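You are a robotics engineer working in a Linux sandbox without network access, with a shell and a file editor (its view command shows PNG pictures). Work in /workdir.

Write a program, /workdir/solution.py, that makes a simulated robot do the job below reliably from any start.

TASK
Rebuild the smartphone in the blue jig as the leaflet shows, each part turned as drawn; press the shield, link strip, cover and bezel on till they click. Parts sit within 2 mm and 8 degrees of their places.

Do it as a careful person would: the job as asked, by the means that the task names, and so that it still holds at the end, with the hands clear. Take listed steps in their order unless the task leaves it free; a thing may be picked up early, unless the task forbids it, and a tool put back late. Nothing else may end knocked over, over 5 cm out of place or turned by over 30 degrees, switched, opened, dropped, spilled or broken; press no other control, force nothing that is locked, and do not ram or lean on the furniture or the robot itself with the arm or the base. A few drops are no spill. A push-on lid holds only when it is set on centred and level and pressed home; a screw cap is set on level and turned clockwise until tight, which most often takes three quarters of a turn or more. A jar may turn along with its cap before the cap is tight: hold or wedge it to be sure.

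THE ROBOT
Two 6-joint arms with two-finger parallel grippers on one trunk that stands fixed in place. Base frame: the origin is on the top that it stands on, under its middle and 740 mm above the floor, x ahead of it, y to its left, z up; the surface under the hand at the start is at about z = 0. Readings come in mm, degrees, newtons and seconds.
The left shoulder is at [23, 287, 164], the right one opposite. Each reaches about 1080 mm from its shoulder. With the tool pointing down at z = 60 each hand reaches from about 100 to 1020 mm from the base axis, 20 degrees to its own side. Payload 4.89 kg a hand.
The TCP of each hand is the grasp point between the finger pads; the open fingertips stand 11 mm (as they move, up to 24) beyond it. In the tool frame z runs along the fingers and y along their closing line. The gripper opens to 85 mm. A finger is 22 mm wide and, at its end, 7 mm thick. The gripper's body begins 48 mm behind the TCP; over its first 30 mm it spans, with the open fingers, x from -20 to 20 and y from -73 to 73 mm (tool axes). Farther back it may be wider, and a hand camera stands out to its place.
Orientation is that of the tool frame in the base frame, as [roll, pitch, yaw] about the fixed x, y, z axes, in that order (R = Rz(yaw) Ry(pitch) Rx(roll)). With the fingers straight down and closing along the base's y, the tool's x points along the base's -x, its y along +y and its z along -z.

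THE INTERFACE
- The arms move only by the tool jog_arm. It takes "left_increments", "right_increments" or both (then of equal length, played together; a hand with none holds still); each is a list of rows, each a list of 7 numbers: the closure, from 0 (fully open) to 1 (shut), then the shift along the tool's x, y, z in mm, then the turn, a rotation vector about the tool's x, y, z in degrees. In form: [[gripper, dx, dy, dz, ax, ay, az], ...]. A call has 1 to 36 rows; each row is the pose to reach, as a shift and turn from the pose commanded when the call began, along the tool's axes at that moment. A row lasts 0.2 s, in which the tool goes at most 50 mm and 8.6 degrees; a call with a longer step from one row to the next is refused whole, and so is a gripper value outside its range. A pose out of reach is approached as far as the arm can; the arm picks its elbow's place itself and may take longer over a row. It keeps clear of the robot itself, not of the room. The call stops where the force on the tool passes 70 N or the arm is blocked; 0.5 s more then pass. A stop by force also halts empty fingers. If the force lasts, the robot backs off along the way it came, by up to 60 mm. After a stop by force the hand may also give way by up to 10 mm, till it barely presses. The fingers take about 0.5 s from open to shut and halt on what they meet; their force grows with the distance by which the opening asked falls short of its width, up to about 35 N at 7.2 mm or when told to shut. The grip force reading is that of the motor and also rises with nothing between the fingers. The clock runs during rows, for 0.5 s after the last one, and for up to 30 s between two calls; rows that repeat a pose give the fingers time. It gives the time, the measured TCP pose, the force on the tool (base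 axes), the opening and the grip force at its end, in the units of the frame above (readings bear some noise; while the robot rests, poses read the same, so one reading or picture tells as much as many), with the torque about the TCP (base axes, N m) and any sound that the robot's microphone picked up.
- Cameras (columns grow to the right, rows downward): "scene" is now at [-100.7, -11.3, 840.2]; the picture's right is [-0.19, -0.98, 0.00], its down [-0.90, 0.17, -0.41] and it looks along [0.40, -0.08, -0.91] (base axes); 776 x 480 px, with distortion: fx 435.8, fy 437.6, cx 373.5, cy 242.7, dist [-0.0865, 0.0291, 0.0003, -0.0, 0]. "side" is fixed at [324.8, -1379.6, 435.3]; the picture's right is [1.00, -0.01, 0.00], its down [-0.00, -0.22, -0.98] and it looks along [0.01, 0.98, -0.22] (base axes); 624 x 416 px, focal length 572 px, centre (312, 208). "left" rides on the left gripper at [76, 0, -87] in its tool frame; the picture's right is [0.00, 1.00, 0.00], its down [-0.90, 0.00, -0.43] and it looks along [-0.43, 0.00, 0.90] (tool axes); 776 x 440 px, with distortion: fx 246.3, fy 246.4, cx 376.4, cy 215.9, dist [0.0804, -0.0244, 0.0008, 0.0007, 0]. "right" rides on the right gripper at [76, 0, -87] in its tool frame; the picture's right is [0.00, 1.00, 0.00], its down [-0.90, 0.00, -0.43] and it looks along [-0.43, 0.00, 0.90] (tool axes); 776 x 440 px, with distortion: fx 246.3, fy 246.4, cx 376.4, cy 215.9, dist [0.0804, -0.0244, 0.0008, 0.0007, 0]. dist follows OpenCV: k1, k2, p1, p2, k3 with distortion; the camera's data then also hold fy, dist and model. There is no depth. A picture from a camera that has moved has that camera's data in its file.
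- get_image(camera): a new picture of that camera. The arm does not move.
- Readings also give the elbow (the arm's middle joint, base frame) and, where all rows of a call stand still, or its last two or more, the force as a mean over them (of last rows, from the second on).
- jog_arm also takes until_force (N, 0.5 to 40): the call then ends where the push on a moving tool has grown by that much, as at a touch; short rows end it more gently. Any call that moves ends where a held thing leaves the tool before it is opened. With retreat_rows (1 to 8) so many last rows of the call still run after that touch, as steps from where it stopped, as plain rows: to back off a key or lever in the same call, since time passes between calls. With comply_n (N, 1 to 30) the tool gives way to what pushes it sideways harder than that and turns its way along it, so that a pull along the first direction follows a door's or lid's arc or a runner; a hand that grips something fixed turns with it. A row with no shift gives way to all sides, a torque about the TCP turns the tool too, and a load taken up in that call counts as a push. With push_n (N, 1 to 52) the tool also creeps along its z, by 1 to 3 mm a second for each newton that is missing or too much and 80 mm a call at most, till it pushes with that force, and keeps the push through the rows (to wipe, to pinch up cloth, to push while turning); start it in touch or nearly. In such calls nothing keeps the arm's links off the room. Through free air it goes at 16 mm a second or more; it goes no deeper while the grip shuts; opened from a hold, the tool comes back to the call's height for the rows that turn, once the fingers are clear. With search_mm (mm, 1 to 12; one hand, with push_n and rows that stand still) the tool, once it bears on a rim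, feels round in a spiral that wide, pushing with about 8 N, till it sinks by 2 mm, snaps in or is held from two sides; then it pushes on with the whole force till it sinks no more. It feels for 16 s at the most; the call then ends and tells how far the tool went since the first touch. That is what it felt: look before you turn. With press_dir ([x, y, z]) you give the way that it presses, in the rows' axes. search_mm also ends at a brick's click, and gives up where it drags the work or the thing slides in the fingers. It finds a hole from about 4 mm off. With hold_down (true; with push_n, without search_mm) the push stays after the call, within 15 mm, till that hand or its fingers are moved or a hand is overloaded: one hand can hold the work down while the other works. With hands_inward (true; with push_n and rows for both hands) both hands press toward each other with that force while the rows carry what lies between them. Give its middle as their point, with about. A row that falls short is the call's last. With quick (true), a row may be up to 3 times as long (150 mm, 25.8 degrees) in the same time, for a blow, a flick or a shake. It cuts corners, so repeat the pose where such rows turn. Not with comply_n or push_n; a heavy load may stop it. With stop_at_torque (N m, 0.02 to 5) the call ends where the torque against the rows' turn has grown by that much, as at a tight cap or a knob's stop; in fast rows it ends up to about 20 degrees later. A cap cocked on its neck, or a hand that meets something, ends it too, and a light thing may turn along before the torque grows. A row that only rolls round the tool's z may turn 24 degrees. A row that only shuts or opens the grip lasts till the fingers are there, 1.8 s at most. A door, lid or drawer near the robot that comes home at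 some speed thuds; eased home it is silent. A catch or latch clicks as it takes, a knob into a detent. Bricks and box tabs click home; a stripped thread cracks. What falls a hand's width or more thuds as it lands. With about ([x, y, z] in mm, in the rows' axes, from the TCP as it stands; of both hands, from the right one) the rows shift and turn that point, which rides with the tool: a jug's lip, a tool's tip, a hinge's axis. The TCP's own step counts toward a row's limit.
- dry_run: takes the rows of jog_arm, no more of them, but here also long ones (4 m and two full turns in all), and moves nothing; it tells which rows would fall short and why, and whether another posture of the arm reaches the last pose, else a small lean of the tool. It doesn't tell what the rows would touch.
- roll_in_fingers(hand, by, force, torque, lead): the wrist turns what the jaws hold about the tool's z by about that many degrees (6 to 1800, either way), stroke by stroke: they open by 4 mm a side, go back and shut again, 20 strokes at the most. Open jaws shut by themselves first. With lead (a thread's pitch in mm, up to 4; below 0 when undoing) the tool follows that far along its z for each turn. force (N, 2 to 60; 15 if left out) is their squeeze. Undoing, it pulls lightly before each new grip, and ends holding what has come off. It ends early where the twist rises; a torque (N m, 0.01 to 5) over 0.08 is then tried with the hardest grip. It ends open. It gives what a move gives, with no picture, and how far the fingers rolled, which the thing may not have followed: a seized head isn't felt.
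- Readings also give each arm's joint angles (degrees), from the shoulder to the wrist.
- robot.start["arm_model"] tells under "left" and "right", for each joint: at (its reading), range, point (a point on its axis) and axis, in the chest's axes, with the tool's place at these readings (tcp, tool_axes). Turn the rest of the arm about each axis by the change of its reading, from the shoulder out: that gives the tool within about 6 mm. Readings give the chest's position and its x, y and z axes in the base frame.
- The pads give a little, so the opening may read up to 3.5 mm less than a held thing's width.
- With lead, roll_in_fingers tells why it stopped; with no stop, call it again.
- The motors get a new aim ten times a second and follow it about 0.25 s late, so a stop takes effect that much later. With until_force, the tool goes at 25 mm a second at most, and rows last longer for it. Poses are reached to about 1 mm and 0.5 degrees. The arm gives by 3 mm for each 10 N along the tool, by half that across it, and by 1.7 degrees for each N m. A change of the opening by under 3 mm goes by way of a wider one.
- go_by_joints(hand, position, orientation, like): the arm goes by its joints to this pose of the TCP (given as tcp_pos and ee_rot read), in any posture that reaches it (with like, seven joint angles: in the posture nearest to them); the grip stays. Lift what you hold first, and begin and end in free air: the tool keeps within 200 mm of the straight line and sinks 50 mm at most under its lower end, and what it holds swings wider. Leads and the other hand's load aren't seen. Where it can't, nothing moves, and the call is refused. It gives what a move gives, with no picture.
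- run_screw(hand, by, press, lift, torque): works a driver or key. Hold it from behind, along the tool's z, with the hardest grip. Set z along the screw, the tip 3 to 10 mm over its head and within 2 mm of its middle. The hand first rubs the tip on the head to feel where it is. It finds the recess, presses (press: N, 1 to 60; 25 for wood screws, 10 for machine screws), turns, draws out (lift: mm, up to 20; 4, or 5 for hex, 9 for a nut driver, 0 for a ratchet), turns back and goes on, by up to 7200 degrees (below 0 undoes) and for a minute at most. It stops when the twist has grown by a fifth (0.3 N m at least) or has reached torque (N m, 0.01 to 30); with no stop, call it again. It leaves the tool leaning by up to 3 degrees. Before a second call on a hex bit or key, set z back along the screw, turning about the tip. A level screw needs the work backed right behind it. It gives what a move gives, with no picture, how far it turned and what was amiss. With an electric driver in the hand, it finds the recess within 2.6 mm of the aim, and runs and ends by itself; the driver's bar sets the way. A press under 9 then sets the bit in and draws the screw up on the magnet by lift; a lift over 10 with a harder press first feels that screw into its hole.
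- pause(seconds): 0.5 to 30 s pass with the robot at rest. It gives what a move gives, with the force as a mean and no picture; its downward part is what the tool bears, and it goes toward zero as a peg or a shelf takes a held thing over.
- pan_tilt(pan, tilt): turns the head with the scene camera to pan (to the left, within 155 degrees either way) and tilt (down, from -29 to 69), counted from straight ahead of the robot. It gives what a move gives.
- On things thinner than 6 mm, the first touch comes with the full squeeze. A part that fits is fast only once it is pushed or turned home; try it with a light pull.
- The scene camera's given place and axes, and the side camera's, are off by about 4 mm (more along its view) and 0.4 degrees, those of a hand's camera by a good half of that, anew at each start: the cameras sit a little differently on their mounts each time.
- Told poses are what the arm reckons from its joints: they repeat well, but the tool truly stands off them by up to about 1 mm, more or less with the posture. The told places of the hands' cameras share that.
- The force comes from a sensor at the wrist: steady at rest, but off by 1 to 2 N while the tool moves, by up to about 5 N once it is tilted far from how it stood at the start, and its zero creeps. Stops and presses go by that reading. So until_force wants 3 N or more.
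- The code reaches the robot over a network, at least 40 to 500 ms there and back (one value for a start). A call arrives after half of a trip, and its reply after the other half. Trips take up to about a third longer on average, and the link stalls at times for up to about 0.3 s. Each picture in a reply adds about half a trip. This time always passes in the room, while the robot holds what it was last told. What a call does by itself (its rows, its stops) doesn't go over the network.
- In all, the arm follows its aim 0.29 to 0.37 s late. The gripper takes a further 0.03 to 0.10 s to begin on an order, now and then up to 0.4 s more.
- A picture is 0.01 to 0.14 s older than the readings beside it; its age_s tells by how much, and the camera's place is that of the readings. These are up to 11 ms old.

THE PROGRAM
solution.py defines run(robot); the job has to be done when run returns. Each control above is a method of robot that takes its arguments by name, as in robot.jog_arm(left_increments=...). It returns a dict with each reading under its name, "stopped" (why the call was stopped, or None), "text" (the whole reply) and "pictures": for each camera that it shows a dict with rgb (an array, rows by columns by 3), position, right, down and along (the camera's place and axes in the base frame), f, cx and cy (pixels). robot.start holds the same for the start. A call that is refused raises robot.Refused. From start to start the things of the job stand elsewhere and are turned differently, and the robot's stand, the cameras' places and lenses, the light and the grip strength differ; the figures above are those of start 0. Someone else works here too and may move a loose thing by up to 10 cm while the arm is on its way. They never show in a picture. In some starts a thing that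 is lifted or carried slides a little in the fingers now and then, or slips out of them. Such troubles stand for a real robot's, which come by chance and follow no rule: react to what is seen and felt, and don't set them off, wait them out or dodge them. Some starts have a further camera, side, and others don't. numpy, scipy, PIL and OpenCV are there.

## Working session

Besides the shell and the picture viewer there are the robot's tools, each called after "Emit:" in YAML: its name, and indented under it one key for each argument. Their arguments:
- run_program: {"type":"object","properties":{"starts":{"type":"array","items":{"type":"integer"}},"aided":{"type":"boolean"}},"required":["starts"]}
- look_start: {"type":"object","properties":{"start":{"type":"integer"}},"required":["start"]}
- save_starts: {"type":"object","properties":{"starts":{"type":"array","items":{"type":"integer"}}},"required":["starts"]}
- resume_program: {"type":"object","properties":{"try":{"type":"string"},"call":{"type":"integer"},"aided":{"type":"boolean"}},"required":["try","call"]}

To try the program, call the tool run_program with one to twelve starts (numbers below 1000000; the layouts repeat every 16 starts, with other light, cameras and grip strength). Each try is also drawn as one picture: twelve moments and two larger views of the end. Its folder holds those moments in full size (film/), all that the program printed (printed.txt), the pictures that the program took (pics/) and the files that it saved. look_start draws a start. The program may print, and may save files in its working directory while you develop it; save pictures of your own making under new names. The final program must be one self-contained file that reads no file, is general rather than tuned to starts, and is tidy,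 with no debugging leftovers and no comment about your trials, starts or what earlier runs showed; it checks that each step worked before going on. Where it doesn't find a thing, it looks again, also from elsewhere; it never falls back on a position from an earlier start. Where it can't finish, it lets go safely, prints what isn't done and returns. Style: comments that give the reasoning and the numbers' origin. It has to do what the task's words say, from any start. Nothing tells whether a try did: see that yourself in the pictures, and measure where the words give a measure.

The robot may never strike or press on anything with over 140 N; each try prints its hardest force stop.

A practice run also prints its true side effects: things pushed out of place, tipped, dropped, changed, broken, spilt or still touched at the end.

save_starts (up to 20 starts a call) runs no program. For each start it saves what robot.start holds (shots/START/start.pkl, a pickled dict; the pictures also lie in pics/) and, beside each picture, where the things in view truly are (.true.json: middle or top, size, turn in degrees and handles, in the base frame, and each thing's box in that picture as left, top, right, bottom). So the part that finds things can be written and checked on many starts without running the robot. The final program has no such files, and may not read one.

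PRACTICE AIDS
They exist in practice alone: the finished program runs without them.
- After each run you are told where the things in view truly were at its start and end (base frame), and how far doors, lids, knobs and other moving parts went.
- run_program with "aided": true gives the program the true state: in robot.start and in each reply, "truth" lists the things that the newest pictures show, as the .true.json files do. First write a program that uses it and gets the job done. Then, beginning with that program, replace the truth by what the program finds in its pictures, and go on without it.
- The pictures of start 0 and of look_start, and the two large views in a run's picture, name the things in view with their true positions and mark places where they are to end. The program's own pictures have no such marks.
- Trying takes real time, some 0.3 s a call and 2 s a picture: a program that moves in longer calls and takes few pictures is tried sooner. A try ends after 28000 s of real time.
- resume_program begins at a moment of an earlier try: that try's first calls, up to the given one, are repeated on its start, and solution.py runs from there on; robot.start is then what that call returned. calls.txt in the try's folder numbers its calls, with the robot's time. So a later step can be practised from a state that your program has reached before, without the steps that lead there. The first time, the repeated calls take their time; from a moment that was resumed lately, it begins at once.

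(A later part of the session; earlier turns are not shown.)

View /workdir/tmp/m0.png

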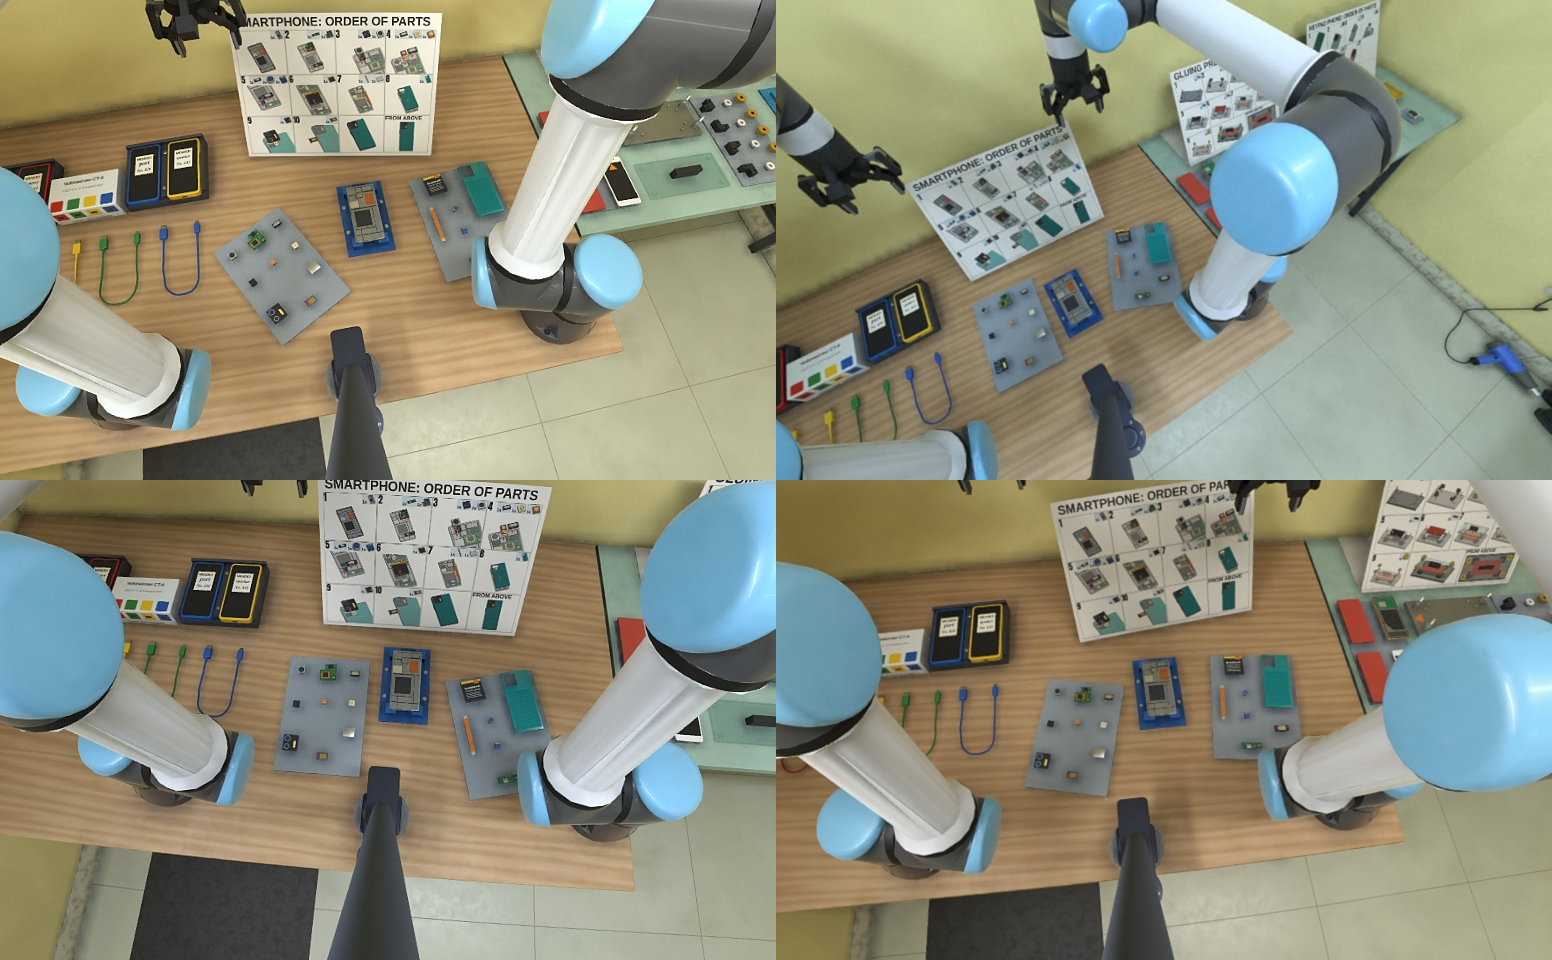

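View /workdir/tmp/m1.png

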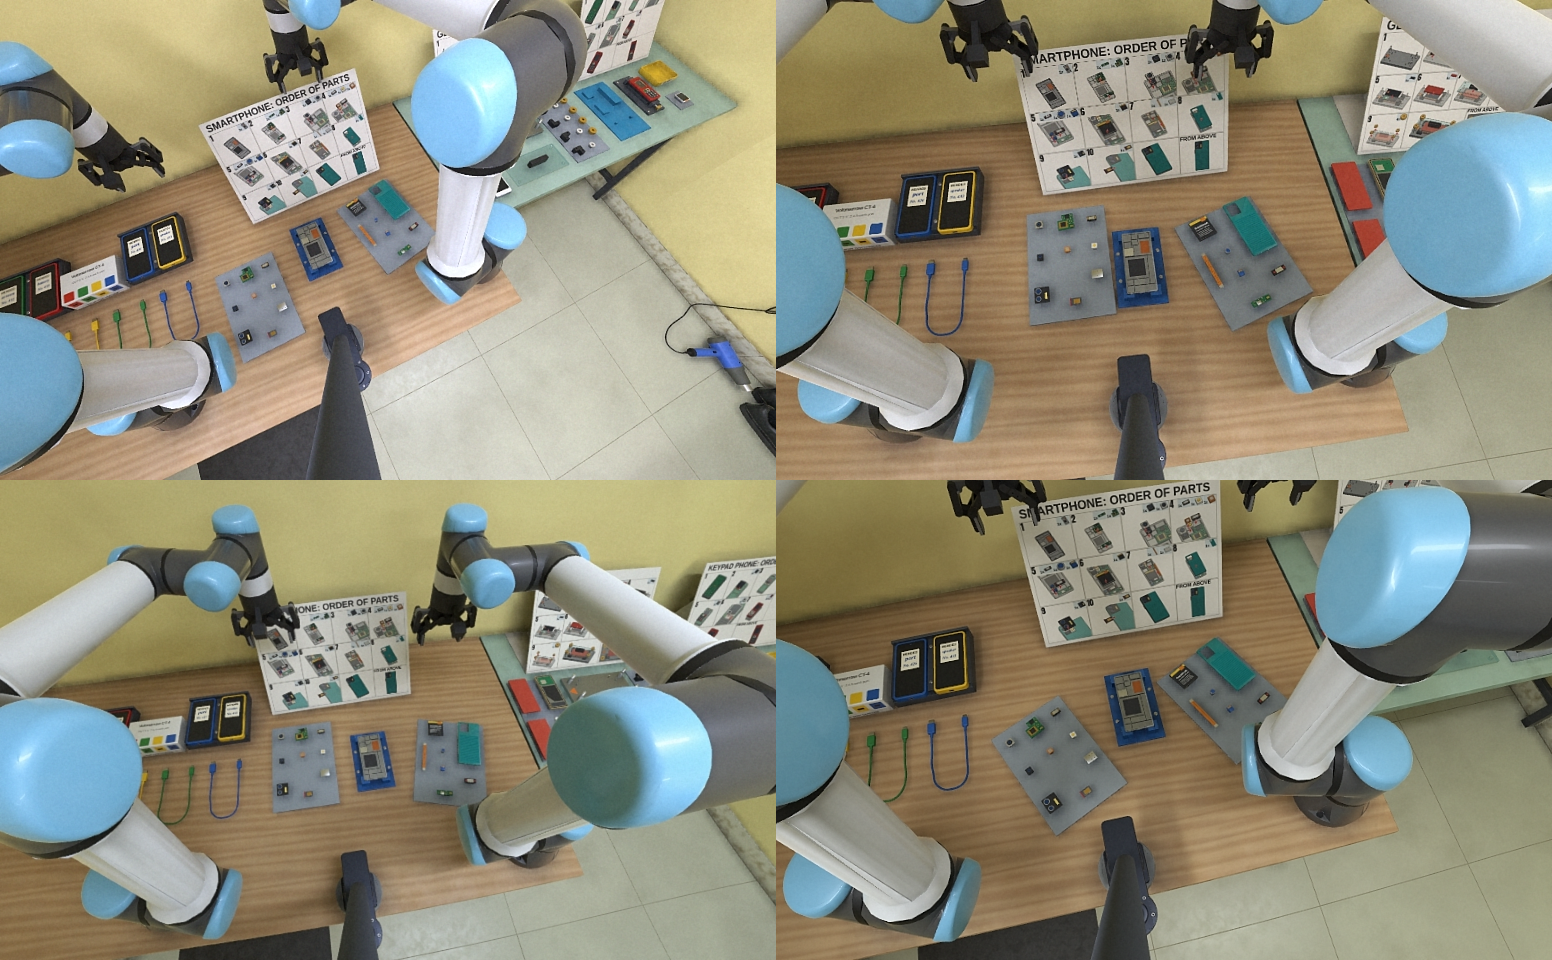

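```bash
cd /workdir; cat > lib0.py <<'EOF'
import numpy as np, cv2, pickle
from scipy.spatial.transform import Rotation as Rot

def rot_of(e): return Rot.from_euler('xyz', e, degrees=True).as_matrix()
def Rz(d): return Rot.from_euler('z', d, degrees=True).as_matrix()
def Ry(d): return Rot.from_euler('y', d, degrees=True).as_matrix()
def Rx(d): return Rot.from_euler('x', d, degrees=True).as_matrix()
DOWN = np.diag([-1., 1., -1.])
def down(yaw): return Rz(yaw) @ DOWN

class Arm:
    def __init__(s, robot, side):
        s.robot, s.side = robot, side
        s.read(robot.start); s.g = 0.0
    def read(s, r):
        s.r = r
        s.p = np.array(r[s.side + '_tcp_pos'], float); s.R = rot_of(r[s.side + '_ee_rot'])
        s.f = np.array(r[s.side + '_force'], float); s.w = r[s.side + '_width']
    def rows(s, p, R, g, step=40, turn=8):
        d = s.R.T @ (np.array(p, float) - s.p); a = Rot.from_matrix(s.R.T @ R).as_rotvec(degrees=True)
        n = int(max(1, np.ceil(np.linalg.norm(d) / step), np.ceil(np.linalg.norm(a) / turn)))
        return [[g, *(d * k / n), *(a * k / n)] for k in range(1, n + 1)]
    def go(s, p, R=None, g=None, step=40, **kw):
        if R is None: R = s.R
        if g is not None: s.g = g
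        rows = s.rows(p, R, s.g, step)
        r = s.robot.jog_arm(**{s.side + '_increments': [[float(v) for v in x] for x in rows[:36]]}, **kw)
        s.read(r)
        if len(rows) > 36 and not r['stopped']: return s.go(p, R, g, step, **kw)
        return r
    def pic(s, name=None):
        r = s.robot.get_image(camera=s.side)
        P = r['pictures'][s.side]
        if name: pickle.dump(dict(P=P, p=s.p, R=s.R, truth=r.get('truth'), w=s.w), open(name + '.pkl', 'wb'))
        return P
EOF
cat lib0.py > solution.py; cat >> solution.py <<'EOF'

def look_from(arm, target, along, dist):
    along = np.array(along, float); along /= np.linalg.norm(along)
    yaw = np.degrees(np.arctan2(along[1], along[0]))
    pitch = np.degrees(np.arccos(-along[2])) - 25.6
    R = Rz(yaw) @ Ry(-pitch) @ DOWN
    cam = np.array(target) - along * dist
    return cam - R @ np.array([76, 0, -87.]), R

def run(robot):
    L, Rr = Arm(robot, 'left'), Arm(robot, 'right')
    print(robot.start.keys()); print(robot.start.get('truth'))
    r = L.go([400, 200, 330], down(0))
    print(r['text'], r.keys(), list(r['pictures']))
    # leaflet
    c = np.array([589, -69, 133.]); n = Rz(-10) @ np.array([1, 0, 0.]); side = Rz(-10) @ np.array([0, 1., 0])
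    up = n * np.cos(np.radians(63)) + np.array([0, 0, np.sin(np.radians(63))])
    along = n * np.sin(np.radians(63)) - np.array([0, 0, np.cos(np.radians(63))])
    c = c - n * 25
    k = 0
    for v in (70, 0, -60):
        for u in (150, 50, -50, -150):
            p, R = look_from(L, c + u * side + v * up + 0 * along, along, 170)
            r = L.go(p, R); print(k, p.round(), L.p, r['stopped'])
            L.pic(f'leaf{k}'); k += 1
    L.go([330, 0, 250], down(0))
    for i, (x, y, z, yaw) in enumerate([(330, -85, 120, 0), (330, -85, 70, 0), (290, -85, 70, 0), (310, -85, 70, 90), (310, -85, 70, -90), (260, 125, 120, 30), (310, 150, 60, 30), (260, 125, 60, 30), (200, 90, 60, 30)]):
        r = L.go([x, y, z], down(yaw)); print(L.p, r['stopped'])
        L.pic(f'l{i}')
    L.go([330, 300, 250], down(0))
    Rr.go([400, -400, 300], down(0))
    for i, (x, y, z, yaw) in enumerate([(290, -290, 120, 0), (360, -290, 60, 0), (290, -290, 60, 0), (230, -290, 60, 0)]):
        r = Rr.go([x, y, z], down(yaw)); print(Rr.p, r['stopped'])
        Rr.pic(f'r{i}')
EOF
```

```text
(no output)
```

Emit:
run_program:
  starts: [0]
  aided: true

```text
start 0: the program ran to its end; ended at 59 s after 54 calls; force stops 0; side effects: none; picture: runs/002_start0/film.png
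truly, at the start (base frame, mm): large camera middle [285.0, 204.0, 16.0], turned -56.0 degrees; small camera middle [219.0, 167.0, 16.0], turned -60.0 degrees; selfie camera middle [255.0, 123.0, 15.0], turned -56.0 degrees; flash module middle [283.0, 74.0, 15.0], turned -65.0 degrees; earpiece middle [340.0, 107.0, 15.0], turned -59.0 degrees; loudspeaker middle [231.0, -352.0, 15.0], turned -82.0 degrees; headphone socket middle [252.0, -278.0, 15.0], turned -88.0 degrees; flat battery middle [372.0, -245.0, 15.0], turned -81.0 degrees; charging board middle [185.0, -291.0, 15.0], turned -84.0 degrees; logic board middle [313.0, 155.0, 15.0], turned -56.0 degrees; sim tray middle [161.0, 58.0, 14.0], turned -60.0 degrees; steel shield middle [229.0, 43.0, 14.0], turned -60.0 degrees; link strip middle [278.0, -226.0, 14.0], turned -85.0 degrees; back cover middle [345.0, -342.0, 15.0], turned -85.0 degrees; camera bezel middle [148.0, 126.0, 15.0], turned -60.0 degrees; smartphone leaflet middle [589.0, -69.0, 133.0], turned -100.0 degrees
truly, at the end (base frame, mm): large camera middle [285.0, 204.0, 16.0], turned -56.0 degrees; small camera middle [219.0, 167.0, 16.0], turned -60.0 degrees; selfie camera middle [255.0, 123.0, 15.0], turned -56.0 degrees; flash module middle [283.0, 74.0, 15.0], turned -65.0 degrees; earpiece middle [340.0, 107.0, 15.0], turned -59.0 degrees; vibration motor middle [306.0, -273.0, 15.0], turned -86.0 degrees; loudspeaker middle [231.0, -352.0, 15.0], turned -82.0 degrees; headphone socket middle [252.0, -278.0, 15.0], turned -88.0 degrees; flat battery middle [372.0, -245.0, 15.0], turned -81.0 degrees; charging board middle [185.0, -291.0, 15.0], turned -84.0 degrees; logic board middle [313.0, 155.0, 15.0], turned -56.0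 degrees; sim tray middle [161.0, 58.0, 14.0], turned -60.0 degrees; steel shield middle [229.0, 43.0, 14.0], turned -60.0 degrees; link strip middle [278.0, -226.0, 14.0], turned -85.0 degrees; back cover middle [345.0, -342.0, 15.0], turned -85.0 degrees; camera bezel middle [148.0, 126.0, 15.0], turned -60.0 degrees
r', 'centre': [345.0, -342.0, 15.0], 'size': [60.0, 132.0, 4.0], 'yaw': -85.0, 'tilt': 0, 'foot_top_z': [13.0, 17.0]}, {'name': 'camera bezel', 'centre': [148.0, 126.0, 15.0], 'size': [30.0, 32.0, 4.0], 'yaw': -60.0, 'tilt': 0, 'foot_top_z': [13.0, 17.0]}, {'name': 'smartphone leaflet', 'centre': [589.0, -69.0, 133.0], 'size': [420.0, 193.0, 265.0], 'yaw': -100.0, 'tilt': 0, 'foot_top_z': [0.0, 265.0]}]
t: 1.6
left_tcp_pos: [399.8, 200.3, 329.8]
left_ee_rot: [-179.9, 0.2, -179.9]
left_force: [-0.1, 0.0, -0.1]
left_torque: [0.02, -0.02, 0.01]
left_width: 85.1
left_gripper_force: 0.2
left_joint angles: [13.5, -15.1, 0.0, 105.5, 90.6, 89.9, 13.6]
left_elbow: [-50.0, 439.1, 574.0]
right_tcp_pos: [657.2, -444.2, 276.8]
right_ee_rot: [-180.0, 0.0, -180.0]
right_force: [0.3, -0.1, -0.3]
right_torque: [0.0, 0.05, -0.01]
right_width: 85.1
right_gripper_force: 0.1
right_joint angles: [-15.3, 12.9, 0.0, 85.8, 98.7, 90.0, -15.3]
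right_elbow: [153.0, -438.0, 578.0]
left joints allow a turn about the tool's z of: [180.0, -160.0]
chest position: [0.1, -0.1, 164.0]
chest axes: [[1.0, 0.0001, 0.0], [-0.0001, 1.0, 0.0], [0.0, 0.0, 1.0]]
head pan, tilt: [-10.8, 65.7] dict_keys(['stopped', 'text', 't', 'left_tcp_pos', 'left_ee_rot', 'left_force', 'left_torque', 'left_width', 'left_gripper_force', 'left_joint angles', 'left_elbow', 'right_tcp_pos', 'right_ee_rot', 'right_force', 'right_torque', 'right_width', 'right_gripper_force', 'right_joint angles', 'right_elbow', "left joints allow a turn about the tool's z of", 'chest position', 'chest axes', 'head pan, tilt', 'truth', 'pictures']) []
0 [584.  84. 250.] [583.5  83.2 249.3] None
1 [567. -14. 250.] [567.1 -14.4 250.1] None
2 [ 549. -113.  250.] [ 549.2 -112.7  249.6] None
3 [ 532. -211.  250.] [ 531.9 -211.   249.5] None
4 [553.  90. 187.] [552.8  90.1 186.8] None
5 [535.  -9. 187.] [535.6  -9.3 186.4] None
6 [ 518. -107.  187.] [ 518.2 -107.8  188.1] None
7 [ 501. -206.  187.] [ 500.2 -205.5  187.6] None
8 [526.  94. 134.] [527.4  94.8 131.1] None
9 [509.  -4. 134.] [508.4  -4.8 133.5] None
10 [ 491. -103.  134.] [ 491.5 -102.3  134.3] None
11 [ 474. -201.  134.] [ 473.4 -201.1  133.8] None
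[329.5 -84.1 119.9] None
[330.4 -85.1  69.7] None
[290.  -84.6  69.8] None
[310.  -85.3  69.3] None
[309.7 -85.2  71. ] None
[259.5 125.2 118.8] None
[310.3 150.   60.2] None
[260.3 125.1  58.9] None
[199.   90.1  60.6] None
[ 289.1 -290.5  120.6] None
[ 360.1 -289.5   59.3] None
[ 289.7 -290.7   60.3] None
[ 249.1 -289.9   60.4] None
```

```bash
cd /workdir; ls runs/002_start0 runs/002_start0/pics | head -80; cat runs/002_start0/calls.txt | head -8; python3 -c "
import pickle,cv2,numpy as np
L=[pickle.load(open(f'runs/002_start0/leaf{k}.pkl','rb'))['P']['rgb'][::-1,::-1,::-1] for k in range(12)]
m=np.vstack([np.hstack(L[0:2]),np.hstack(L[4:6])]);cv2.imwrite('tmp/a.png',m)
"
```

```text
runs/002_start0:
calls.txt
film
film.png
l0.pkl
l1.pkl
l2.pkl
l3.pkl
l4.pkl
l5.pkl
l6.pkl
l7.pkl
l8.pkl
leaf0.pkl
leaf1.pkl
leaf10.pkl
leaf11.pkl
leaf2.pkl
leaf3.pkl
leaf4.pkl
leaf5.pkl
leaf6.pkl
leaf7.pkl
leaf8.pkl
leaf9.pkl
pics
printed.txt
r0.pkl
r1.pkl
r2.pkl
r3.pkl
solution.py

runs/002_start0/pics:
000_left.json
000_left.png
000_right.json
000_right.png
000_scene.json
000_scene.png
000_side.json
000_side.png
003_left.json
003_left.png
006_left.json
006_left.png
008_left.json
008_left.png
010_left.json
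010_left.png
013_left.json
013_left.png
015_left.json
015_left.png
017_left.json
017_left.png
019_left.json
019_left.png
022_left.json
022_left.png
024_left.json
024_left.png
027_left.json
027_left.png
029_left.json
029_left.png
033_left.json
033_left.png
035_left.json
035_left.png
037_left.json
037_left.png
040_left.json
040_left.png
043_left.json
043_left.png
045_left.json
045_left.png
048_left.json
048_left.png
1 1.6 s jog_arm
2 3.8 s jog_arm
3 3.9 s get_image
4 5.4 s jog_arm
5 5.5 s get_image
6 7.0 s jog_arm
7 7.1 s get_image
8 8.6 s jog_arm
```

View /workdir/tmp/a.png

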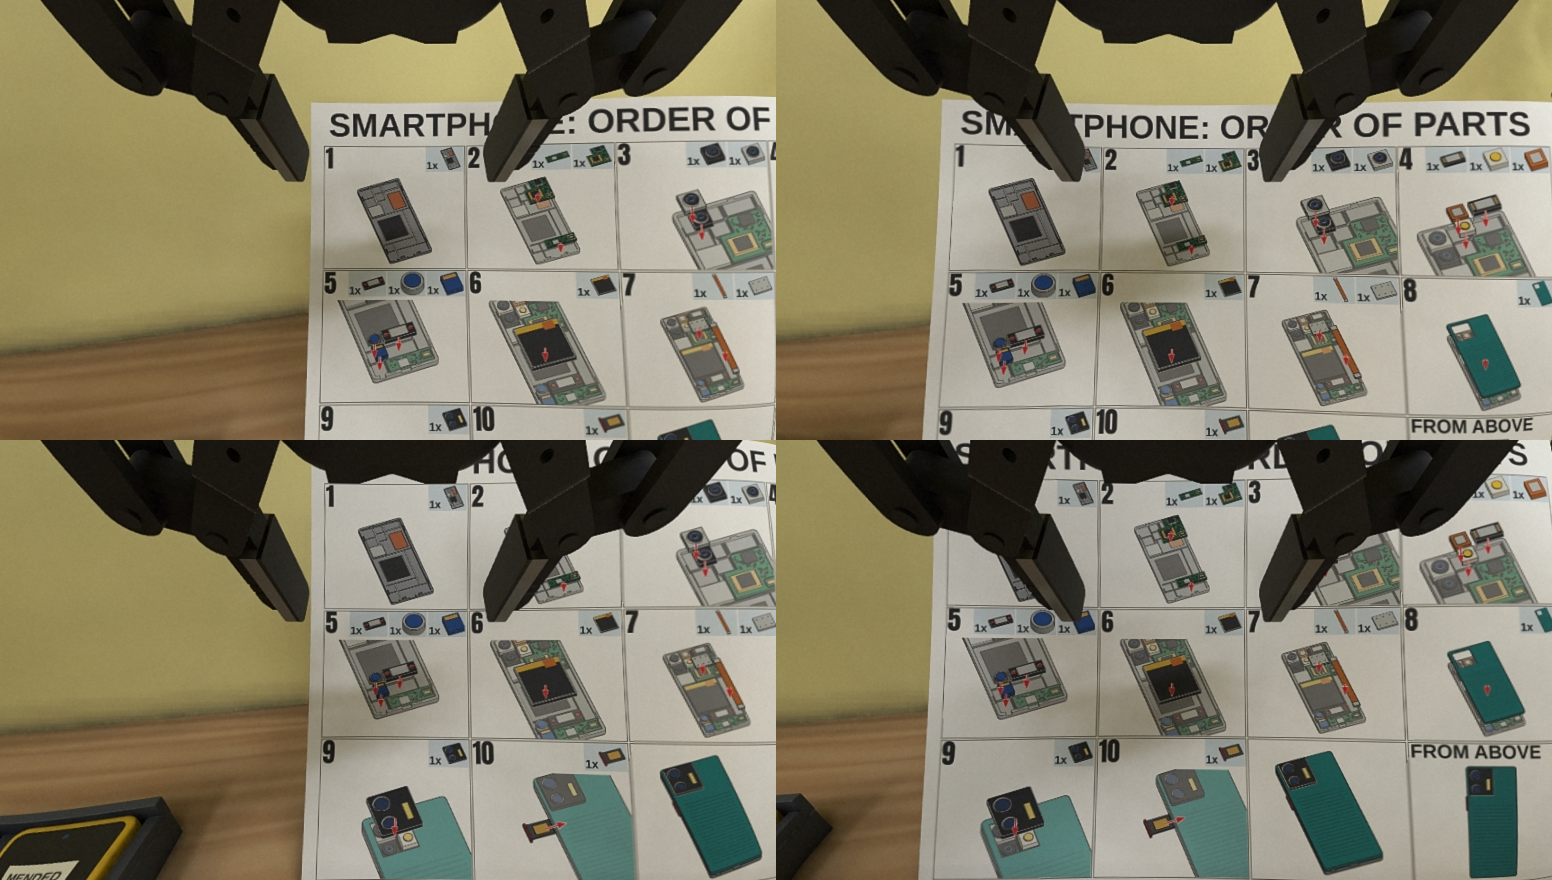

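```bash
cd /workdir; python3 -c "
import pickle,cv2,numpy as np
g=lambda n:pickle.load(open(f'runs/002_start0/{n}.pkl','rb'))['P']['rgb'][::-1,::-1,::-1]
m=np.vstack([np.hstack([g('l1'),g('l2')]),np.hstack([g('l3'),g('l4')])]);cv2.imwrite('tmp/a.png',m)
m=np.vstack([np.hstack([g('l6'),g('l7')]),np.hstack([g('r1'),g('r2')])]);cv2.imwrite('tmp/b.png',m)
"
```

```text
(no output)
```

View /workdir/tmp/a.png

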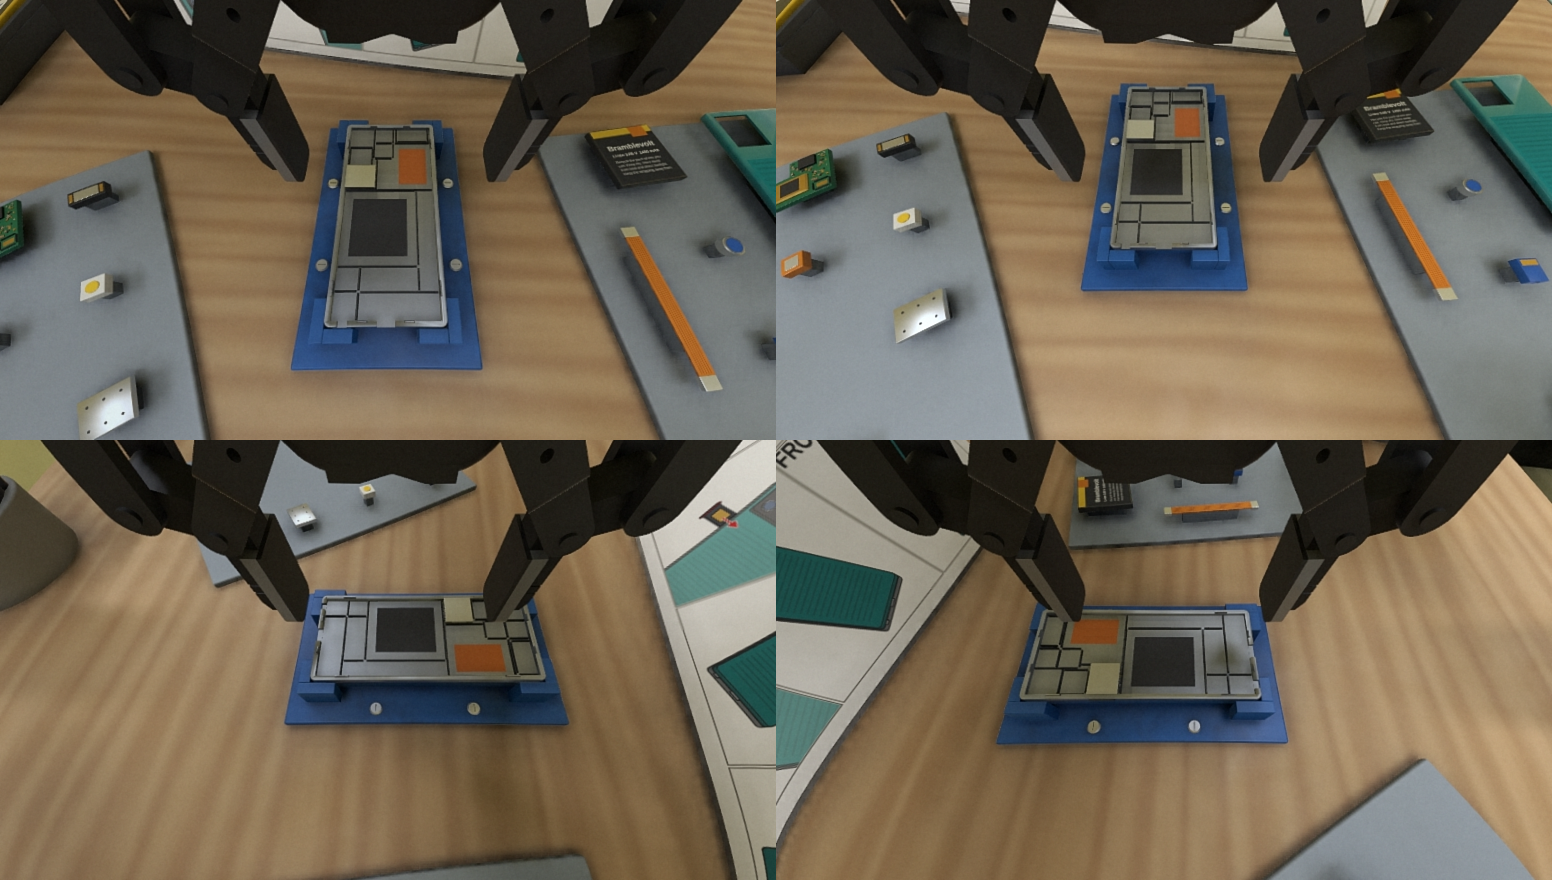

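View /workdir/tmp/b.png

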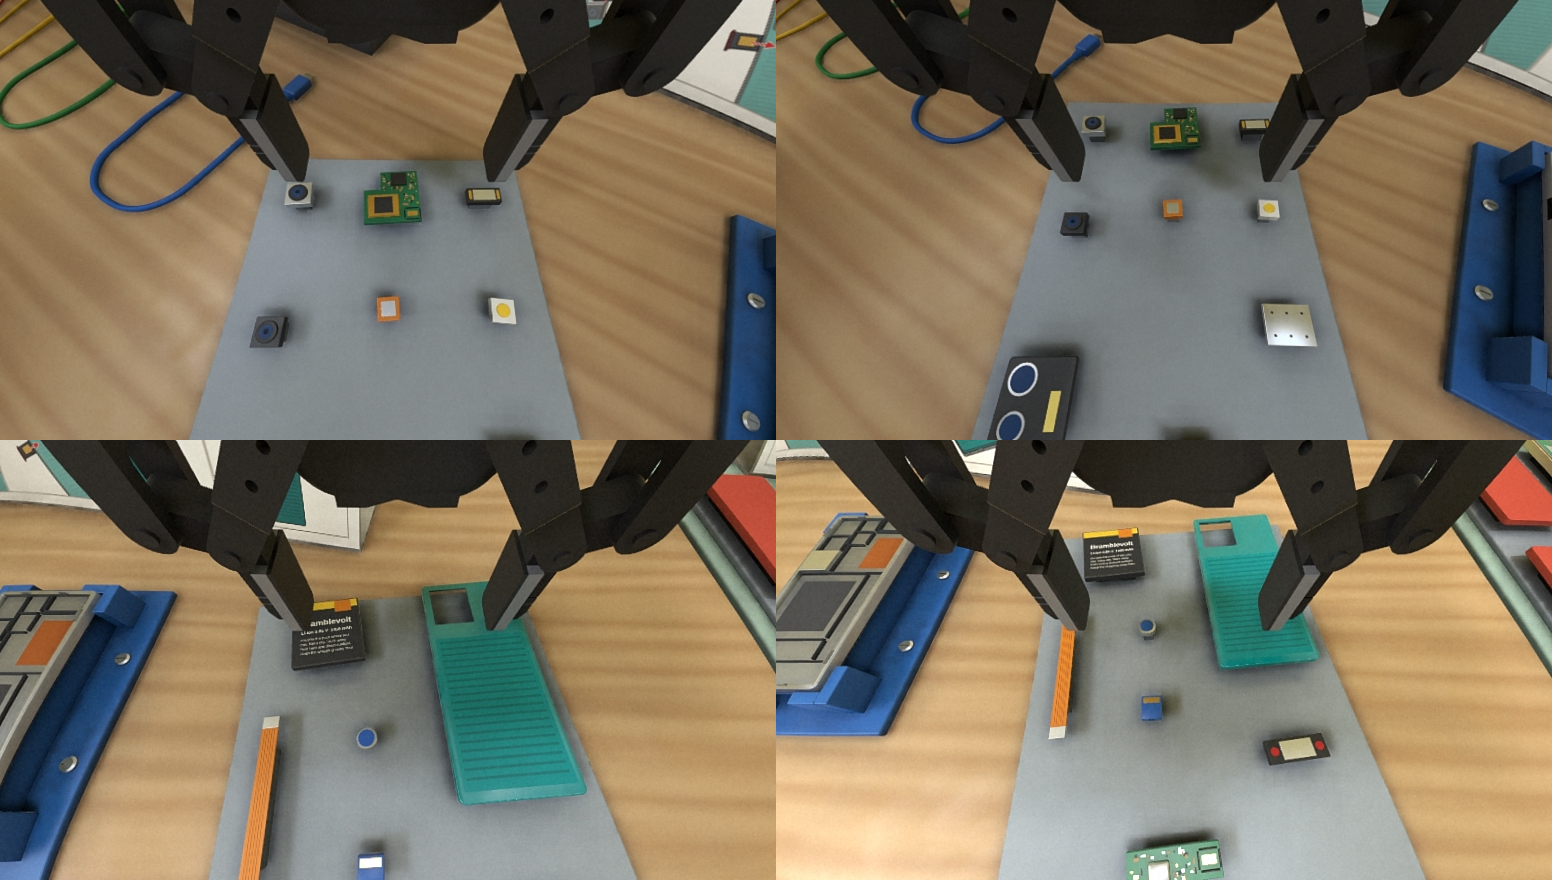

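```bash
cd /workdir; cat > vis.py <<'EOF'
import numpy as np, cv2, pickle
def project(P, X):
    X = np.asarray(X, float) - np.asarray(P['position'])
    z = X @ np.asarray(P['along']); x = X @ np.asarray(P['right']) / z; y = X @ np.asarray(P['down']) / z
    k1, k2, p1, p2, k3 = P.get('dist', [0]*5)
    r2 = x*x + y*y; s = 1 + r2*(k1 + r2*(k2 + r2*k3))
    u = x*s + 2*p1*x*y + p2*(r2 + 2*x*x); v = y*s + p1*(r2 + 2*y*y) + 2*p2*x*y
    u = P['f']*u + P['cx']; v = P.get('fy', P['f'])*v + P['cy']
    bad = (z <= 1) | (r2 > 3.2)
    return np.stack([np.where(bad, -1e4, u), np.where(bad, -1e4, v)], -1)
def ray(P, uv):
    K = np.array([[P['f'],0,P['cx']],[0,P.get('fy',P['f']),P['cy']],[0,0,1.]])
    n = cv2.undistortPointsIter(np.asarray(uv,float).reshape(-1,1,2), K, np.asarray(P.get('dist',[0]*5),float), None, None, (3,50,1e-9)).reshape(-1,2)
    return n[:,:1]*np.asarray(P['right']) + n[:,1:]*np.asarray(P['down']) + np.asarray(P['along'])
def hit(P, uv, z):
    d = ray(P, uv); o = np.asarray(P['position'])
    return o + d*((z-o[2])/d[:,2:3])
def plane(P, o, ex, ey, w, h, res, interp=cv2.INTER_CUBIC):
    "picture with ex to the right and ey up, centred on o"
    nx, ny = int(round(w/res)), int(round(h/res))
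    a = (np.arange(nx)-(nx-1)/2)*res; b = -(np.arange(ny)-(ny-1)/2)*res
    X = np.asarray(o,float) + a[None,:,None]*np.asarray(ex) + b[:,None,None]*np.asarray(ey)
    uv = project(P, X).astype(np.float32)
    return cv2.remap(P['rgb'], uv[...,0], uv[...,1], interp)
def ortho(P, x, y, z, yaw, w, h, res):
    c, s = np.cos(np.radians(yaw)), np.sin(np.radians(yaw))
    return plane(P, [x,y,z], [c,s,0], [-s,c,0], w, h, res)
def load(n): return pickle.load(open(n+'.pkl','rb'))
def save(n, im): cv2.imwrite(n, im[...,::-1] if im.ndim==3 else im)
EOF
python3 -c "
from vis import *
Ps=[load(f'runs/002_start0/l{k}')['P'] for k in (1,2,3,4)]
for z in range(14,34,1):
    I=[ortho(P,315,-85,z,-90,40,100,0.25).astype(float).mean(2) for P in Ps]
    I=[i-cv2.GaussianBlur(i,(0,0),8) for i in I]
    I=[(i-i.mean())/i.std() for i in I]
    print(z,np.round([(I[0]*I[1]).mean(),(I[0]*I[2]).mean(),(I[2]*I[3]).mean()],2))
"

```

```text
14 [ 0.19 -0.06 -0.06]
15 [ 0.16 -0.08 -0.28]
16 [ 0.13 -0.09 -0.17]
17 [ 0.1  -0.09 -0.05]
18 [ 0.07 -0.1  -0.07]
19 [ 0.07 -0.13 -0.04]
20 [ 0.11 -0.17 -0.08]
21 [ 0.21 -0.13 -0.16]
22 [ 0.39  0.01 -0.12]
23 [ 0.6   0.14 -0.15]
24 [ 0.79  0.09 -0.25]
25 [ 0.9  -0.08  0.03]
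26 [ 0.89 -0.07  0.13]
27 [ 0.77  0.16 -0.18]
28 [ 0.59  0.36 -0.16]
29 [ 0.4   0.35 -0.14]
30 [ 0.26  0.16 -0.16]
31 [ 0.18 -0.02 -0.04]
32 [ 0.16 -0.11 -0.07]
33 [ 0.16 -0.09 -0.13]
```

```bash
cd /workdir; cat > t1.py <<'EOF'
from vis import *
D=[load(f'runs/002_start0/leaf{k}') for k in range(12)]
sift=cv2.SIFT_create()
F=[]
for d in D:
    g=cv2.cvtColor(d['P']['rgb'],cv2.COLOR_RGB2GRAY); m=np.zeros_like(g); m[:250]=255
    F.append(sift.detectAndCompute(g,m))
pts=[]
for i,j in [(0,1),(1,2),(2,3),(4,5),(5,6),(6,7),(8,9),(9,10),(10,11),(1,5),(2,6),(5,9),(6,10)]:
    M=cv2.BFMatcher().knnMatch(F[i][1],F[j][1],k=2)
    M=[a for a,b in M if a.distance<0.6*b.distance]
    a=ray(D[i]['P'],[F[i][0][m.queryIdx].pt for m in M]); b=ray(D[j]['P'],[F[j][0][m.trainIdx].pt for m in M])
    oa,ob=D[i]['P']['position'],D[j]['P']['position']
    for u,v in zip(a,b):
        t=np.linalg.lstsq(np.c_[u,-v],ob-oa,rcond=None)[0]
        A,B=oa+t[0]*u,ob+t[1]*v
        if np.linalg.norm(A-B)<1.5 and 100<t[0]<260: pts.append((A+B)/2)
pts=np.array(pts); k=np.ones(len(pts),bool)
for it in range(8):
    c=pts[k].mean(0); n=np.linalg.svd(pts[k]-c)[2][2]; e=(pts-c)@n; k=abs(e)<max(1.5,2*e[k].std())
print(len(pts),k.sum(),c,n,e[k].std())
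n=n*np.sign(n[2]); ex=np.cross([0,0,1],n); ex/=np.linalg.norm(ex); ey=np.cross(n,ex)
print(n,ex,ey)
im=plane(D[5]['P'],c,ex,ey,500,340,0.5); save('tmp/a.png',im)
EOF
python3 t1.py
```

```text
2763 2716 [550.00666675 -64.76193746 107.98535924] [ 0.85293323 -0.16038142 -0.49677229] 0.5570421058380559
[-0.85293323  0.16038142  0.49677229] [-0.18479657 -0.98277679  0.        ] [ 0.48821628 -0.09180182  0.86788092]
```

View /workdir/tmp/a.png

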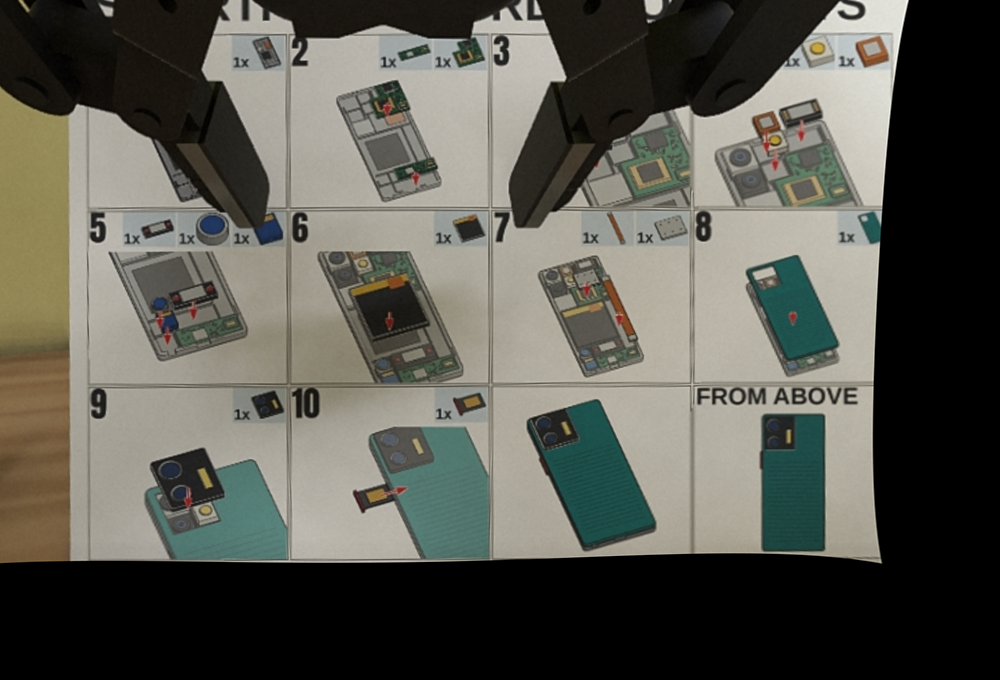

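```bash
cd /workdir; cat lib0.py > solution.py; cat >> solution.py <<'EOF'

def view(target, yaw, tilt, back, h):
    """tool turned by yaw, camera side lowered by tilt; camera `back` behind the target and h above it"""
    R = Rz(yaw) @ Ry(-tilt) @ DOWN
    cam = np.array(target, float) + Rz(yaw) @ np.array([-back, 0, h])
    return cam - R @ np.array([76, 0, -87.]), R

def run(robot):
    L, Rr = Arm(robot, 'left'), Arm(robot, 'right')
    L.go([400, 200, 330], down(0))
    c = np.array([550.0, -64.76, 107.99]); n = np.array([-0.85293323, 0.16038142, 0.49677229])
    ex = np.array([-0.18479657, -0.98277679, 0.]); ey = np.array([0.48821628, -0.09180182, 0.86788092])
    R = np.c_[-ey, np.cross(-n, -ey), -n]
    L.go(c - 155 * ex + 180 * ey + 100 * n, R)
    k = 0
    for v, us in ((105, (-155, -55, 46, 146)), (17, (146, 46, -55, -155)), (-66, (-155, -55, 46, 146))):
        for u in us:
            for j, (du, dv) in enumerate([(-6, -10), (0, 3), (7, -3)]):
                r = L.go(c + (u + du) * ex + (v + dv + 66) * ey + 22 * n, R)
                L.pic(f'leaf{k}_{j}')
            k += 1
    L.go(L.p + 80 * n + [0, 0, 60], R)
    L.go([330, -85, 180], down(0))
    J = np.array([315, -85, 26.])
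    k = 0
    for yaw in (0, 45, 90, 0, -45, -90, -135, -160):
        for tilt, back, h, sx in ((0, 20, 112, 35), (0, 20, 112, -35), (0, 55, 112, 0), (-20, 10, 135, 0), (20, 90, 90, 0)):
            p, R = view(J + [sx, 0, 0], yaw, tilt, back, h)
            if abs(yaw) > 100 and tilt > 0: continue
            p[2] = max(p[2], 50)
            r = L.go(p, R); print(k, yaw, tilt, p.round(), L.p, r['stopped']); L.pic(f'j{k}'); k += 1
        L.go([315, -85, 100], down(yaw))
    L.go([315, -85, 130], down(-90))
    for yaw, tilt, back, h, dx in ((-90, 30, 100, 50, 15), (-90, 35, 90, 35, 15), (-70, 35, 90, 35, 15), (-110, 35, 90, 35, 15), (0, 35, 90, 35, -65)):
        p, R = view(J + [dx, 30 if yaw else 0, 0], yaw, tilt, back, h)
        L.go(p + [0, 0, 40], R)
        r = L.go(p, R); print(k, yaw, tilt, p.round(), L.p, r['stopped']); L.pic(f'j{k}'); k += 1
        L.go(p + [0, 0, 40], R)
    L.go([315, -85, 130], down(0))
    T = {t['name']: t for t in robot.start['truth']}
    T['vibration motor'] = dict(centre=[306, -273, 15], yaw=-86)
    def part(A, name, yaws):
        t = T[name]
        for j, dy in enumerate(yaws):
            for i, back in enumerate((10, 60)):
                p, R = view(t['centre'], t['yaw'] + 90 + dy, 0, back, 114)
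                r = A.go(p, R); print(name, j, i, p.round(), A.p, r['stopped']); A.pic(name.replace(' ', '_') + f'_{j}{i}')
    for name in ('large camera', 'logic board', 'earpiece', 'flash module', 'selfie camera', 'small camera', 'steel shield', 'sim tray', 'camera bezel'):
        part(L, name, (0, -90))
    L.go([330, 300, 250], down(0))
    Rr.go([400, -400, 300], down(0)); Rr.go([370, -300, 100], down(0))
    for name in ('back cover', 'flat battery', 'vibration motor', 'link strip', 'headphone socket', 'loudspeaker', 'charging board'):
        part(Rr, name, (0, 90))
EOF
```

```text
(no output)
```

Emit:
run_program:
  starts: [0]
  aided: true

```text
start 0: the program ran to its end; ended at 310 s after 313 calls; force stops 0; side effects: none; picture: runs/003_start0/film.png
truly, at the start (base frame, mm): large camera middle [285.0, 204.0, 16.0], turned -56.0 degrees; small camera middle [219.0, 167.0, 16.0], turned -60.0 degrees; selfie camera middle [255.0, 123.0, 15.0], turned -56.0 degrees; flash module middle [283.0, 74.0, 15.0], turned -65.0 degrees; earpiece middle [340.0, 107.0, 15.0], turned -59.0 degrees; loudspeaker middle [231.0, -352.0, 15.0], turned -82.0 degrees; headphone socket middle [252.0, -278.0, 15.0], turned -88.0 degrees; flat battery middle [372.0, -245.0, 15.0], turned -81.0 degrees; charging board middle [185.0, -291.0, 15.0], turned -84.0 degrees; logic board middle [313.0, 155.0, 15.0], turned -56.0 degrees; sim tray middle [161.0, 58.0, 14.0], turned -60.0 degrees; steel shield middle [229.0, 43.0, 14.0], turned -60.0 degrees; link strip middle [278.0, -226.0, 14.0], turned -85.0 degrees; back cover middle [345.0, -342.0, 15.0], turned -85.0 degrees; camera bezel middle [148.0, 126.0, 15.0], turned -60.0 degrees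; smartphone leaflet middle [589.0, -69.0, 133.0], turned -100.0 degrees
truly, at the end (base frame, mm): large camera middle [285.0, 204.0, 16.0], turned -56.0 degrees; small camera middle [219.0, 167.0, 16.0], turned -60.0 degrees; selfie camera middle [255.0, 123.0, 15.0], turned -56.0 degrees; flash module middle [283.0, 74.0, 15.0], turned -65.0 degrees; earpiece middle [340.0, 107.0, 15.0], turned -59.0 degrees; loudspeaker middle [231.0, -352.0, 15.0], turned -82.0 degrees; headphone socket middle [252.0, -278.0, 15.0], turned -88.0 degrees; flat battery middle [372.0, -245.0, 15.0], turned -81.0 degrees; charging board middle [185.0, -291.0, 15.0], turned -84.0 degrees; logic board middle [313.0, 155.0, 15.0], turned -56.0 degrees; sim tray middle [161.0, 58.0, 14.0], turned -60.0 degrees; steel shield middle [229.0, 43.0, 14.0], turned -60.0 degrees; link strip middle [278.0, -226.0, 14.0], turned -85.0 degrees; back cover middle [345.0, -342.0, 15.0], turned -85.0 degrees; camera bezel middle [148.0, 126.0, 15.0], turned -60.0 degrees; parts rest middle [284.0, -297.0, 8.0], turned -85.0 degrees
 41.] [286.4  76.1  41.2] None
steel shield 0 1 [243.  51.  41.] [242.3  50.7  40.9] None
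steel shield 1 0 [262. -14.  41.] [262.4 -14.6  40.9] None
steel shield 1 1 [237.  29.  41.] [237.2  29.6  40.6] None
sim tray 0 0 [218.  91.  41.] [218.4  91.5  40.9] None
sim tray 0 1 [175.  66.  41.] [174.1  65.4  41.5] None
sim tray 1 0 [194.   1.  41.] [194.1   0.8  41. ] None
sim tray 1 1 [169.  44.  41.] [169.   43.9  40.9] None
camera bezel 0 0 [205. 159.  42.] [204.2 159.1  42. ] None
camera bezel 0 1 [162. 134.  42.] [162.1 134.7  42.6] None
camera bezel 1 0 [181.  69.  42.] [181.   68.1  42.2] None
camera bezel 1 1 [156. 112.  42.] [155.9 112.3  42.1] None
back cover 0 0 [ 411. -336.   42.] [ 411.6 -335.6   42.6] None
back cover 0 1 [ 361. -341.   42.] [ 361.2 -340.5   41.7] None
back cover 1 0 [ 339. -276.   42.] [ 338.5 -276.7   41.2] None
back cover 1 1 [ 344. -326.   42.] [ 343.3 -326.    42.4] None
flat battery 0 0 [ 437. -235.   42.] [ 437.4 -234.1   41.9] None
flat battery 0 1 [ 388. -242.   42.] [ 388.  -243.5   41.9] None
flat battery 1 0 [ 362. -180.   42.] [ 361.2 -179.2   41.9] None
flat battery 1 1 [ 369. -229.   42.] [ 370.2 -229.4   41.9] None
vibration motor 0 0 [ 372. -268.   42.] [ 371.2 -268.2   42.5] None
vibration motor 0 1 [ 322. -272.   42.] [ 321.9 -271.9   41.2] None
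vibration motor 1 0 [ 301. -207.   42.] [ 302.2 -207.3   43.2] None
vibration motor 1 1 [ 305. -257.   42.] [ 304.2 -256.8   41.5] None
link strip 0 0 [ 344. -220.   41.] [ 343.9 -220.4   41.2] None
link strip 0 1 [ 294. -225.   41.] [ 294.1 -224.3   41.2] None
link strip 1 0 [ 272. -160.   41.] [ 272.1 -160.5   40.5] None
link strip 1 1 [ 277. -210.   41.] [ 276.2 -209.6   41.3] None
headphone socket 0 0 [ 318. -276.   42.] [ 318.2 -276.    41.4] None
headphone socket 0 1 [ 268. -277.   42.] [ 268.8 -277.3   41.5] None
headphone socket 1 0 [ 250. -212.   42.] [ 249.  -212.2   43.1] None
headphone socket 1 1 [ 251. -262.   42.] [ 251.8 -261.8   41.6] None
loudspeaker 0 0 [ 296. -343.   42.] [ 296.1 -343.1   42.5] None
loudspeaker 0 1 [ 247. -350.   42.] [ 283.9 -344.4   42.4] None
loudspeaker 1 0 [ 222. -287.   42.] [ 283.  -344.4   42.3] None
loudspeaker 1 1 [ 229. -336.   42.] [ 283.  -344.4   42.4] None
charging board 0 0 [ 251. -284.   42.] [ 283.  -344.4   42.4] None
charging board 0 1 [ 201. -289.   42.] [ 283.  -344.4   42.4] None
charging board 1 0 [ 178. -225.   42.] [ 283.  -344.4   42.4] None
charging board 1 1 [ 183. -275.   42.] [ 283.  -344.4   42.4] None
```

```bash
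cd /workdir; cat > t2.py <<'EOF'
from vis import *
c = np.array([550.0, -64.76, 107.99]); ex = np.array([-0.18479657, -0.98277679, 0.]); ey = np.array([0.48821628, -0.09180182, 0.86788092])
out={}
k=0
for row,(v, us) in enumerate(((110, (-155, -55, 46, 146)), (22, (146, 46, -55, -155)), (-66, (-155, -55, 46, 146)))):
    for u in us:
        I=[plane(load(f'runs/003_start0/leaf{k}_{j}')['P'],c+u*ex+v*ey,ex,ey,100,88,0.125).astype(np.float32) for j in range(3)]
        acc=I[1].copy()
        for i in (0,2):
            W=np.eye(3,dtype=np.float32)
            _,W=cv2.findTransformECC(I[1].mean(2),I[i].mean(2),W,cv2.MOTION_HOMOGRAPHY,(3,50,1e-5),None,5)
            acc+=cv2.warpPerspective(I[i],W,acc.shape[1::-1],flags=cv2.INTER_CUBIC|cv2.WARP_INVERSE_MAP,borderMode=cv2.BORDER_REPLICATE)
        a=acc/3; a=a+1.0*(a-cv2.GaussianBlur(a,(0,0),3)); a=np.clip(a*235/np.percentile(a,80),0,255)
        n=row*4+[-155,-55,46,146].index(u)+1; out[n]=a.astype(np.uint8); save(f'tmp/panel{n}.png',out[n]); k+=1
save('tmp/a.png',np.vstack([np.hstack([out[1],out[2]]),np.hstack([out[3],out[4]])]))
save('tmp/b.png',np.vstack([np.hstack([out[5],out[6]]),np.hstack([out[7],out[8]])]))
save('tmp/c.png',np.vstack([np.hstack([out[9],out[10]]),np.hstack([out[11],out[12]])]))
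EOF
python3 t2.py
```

```text
(no output)
```

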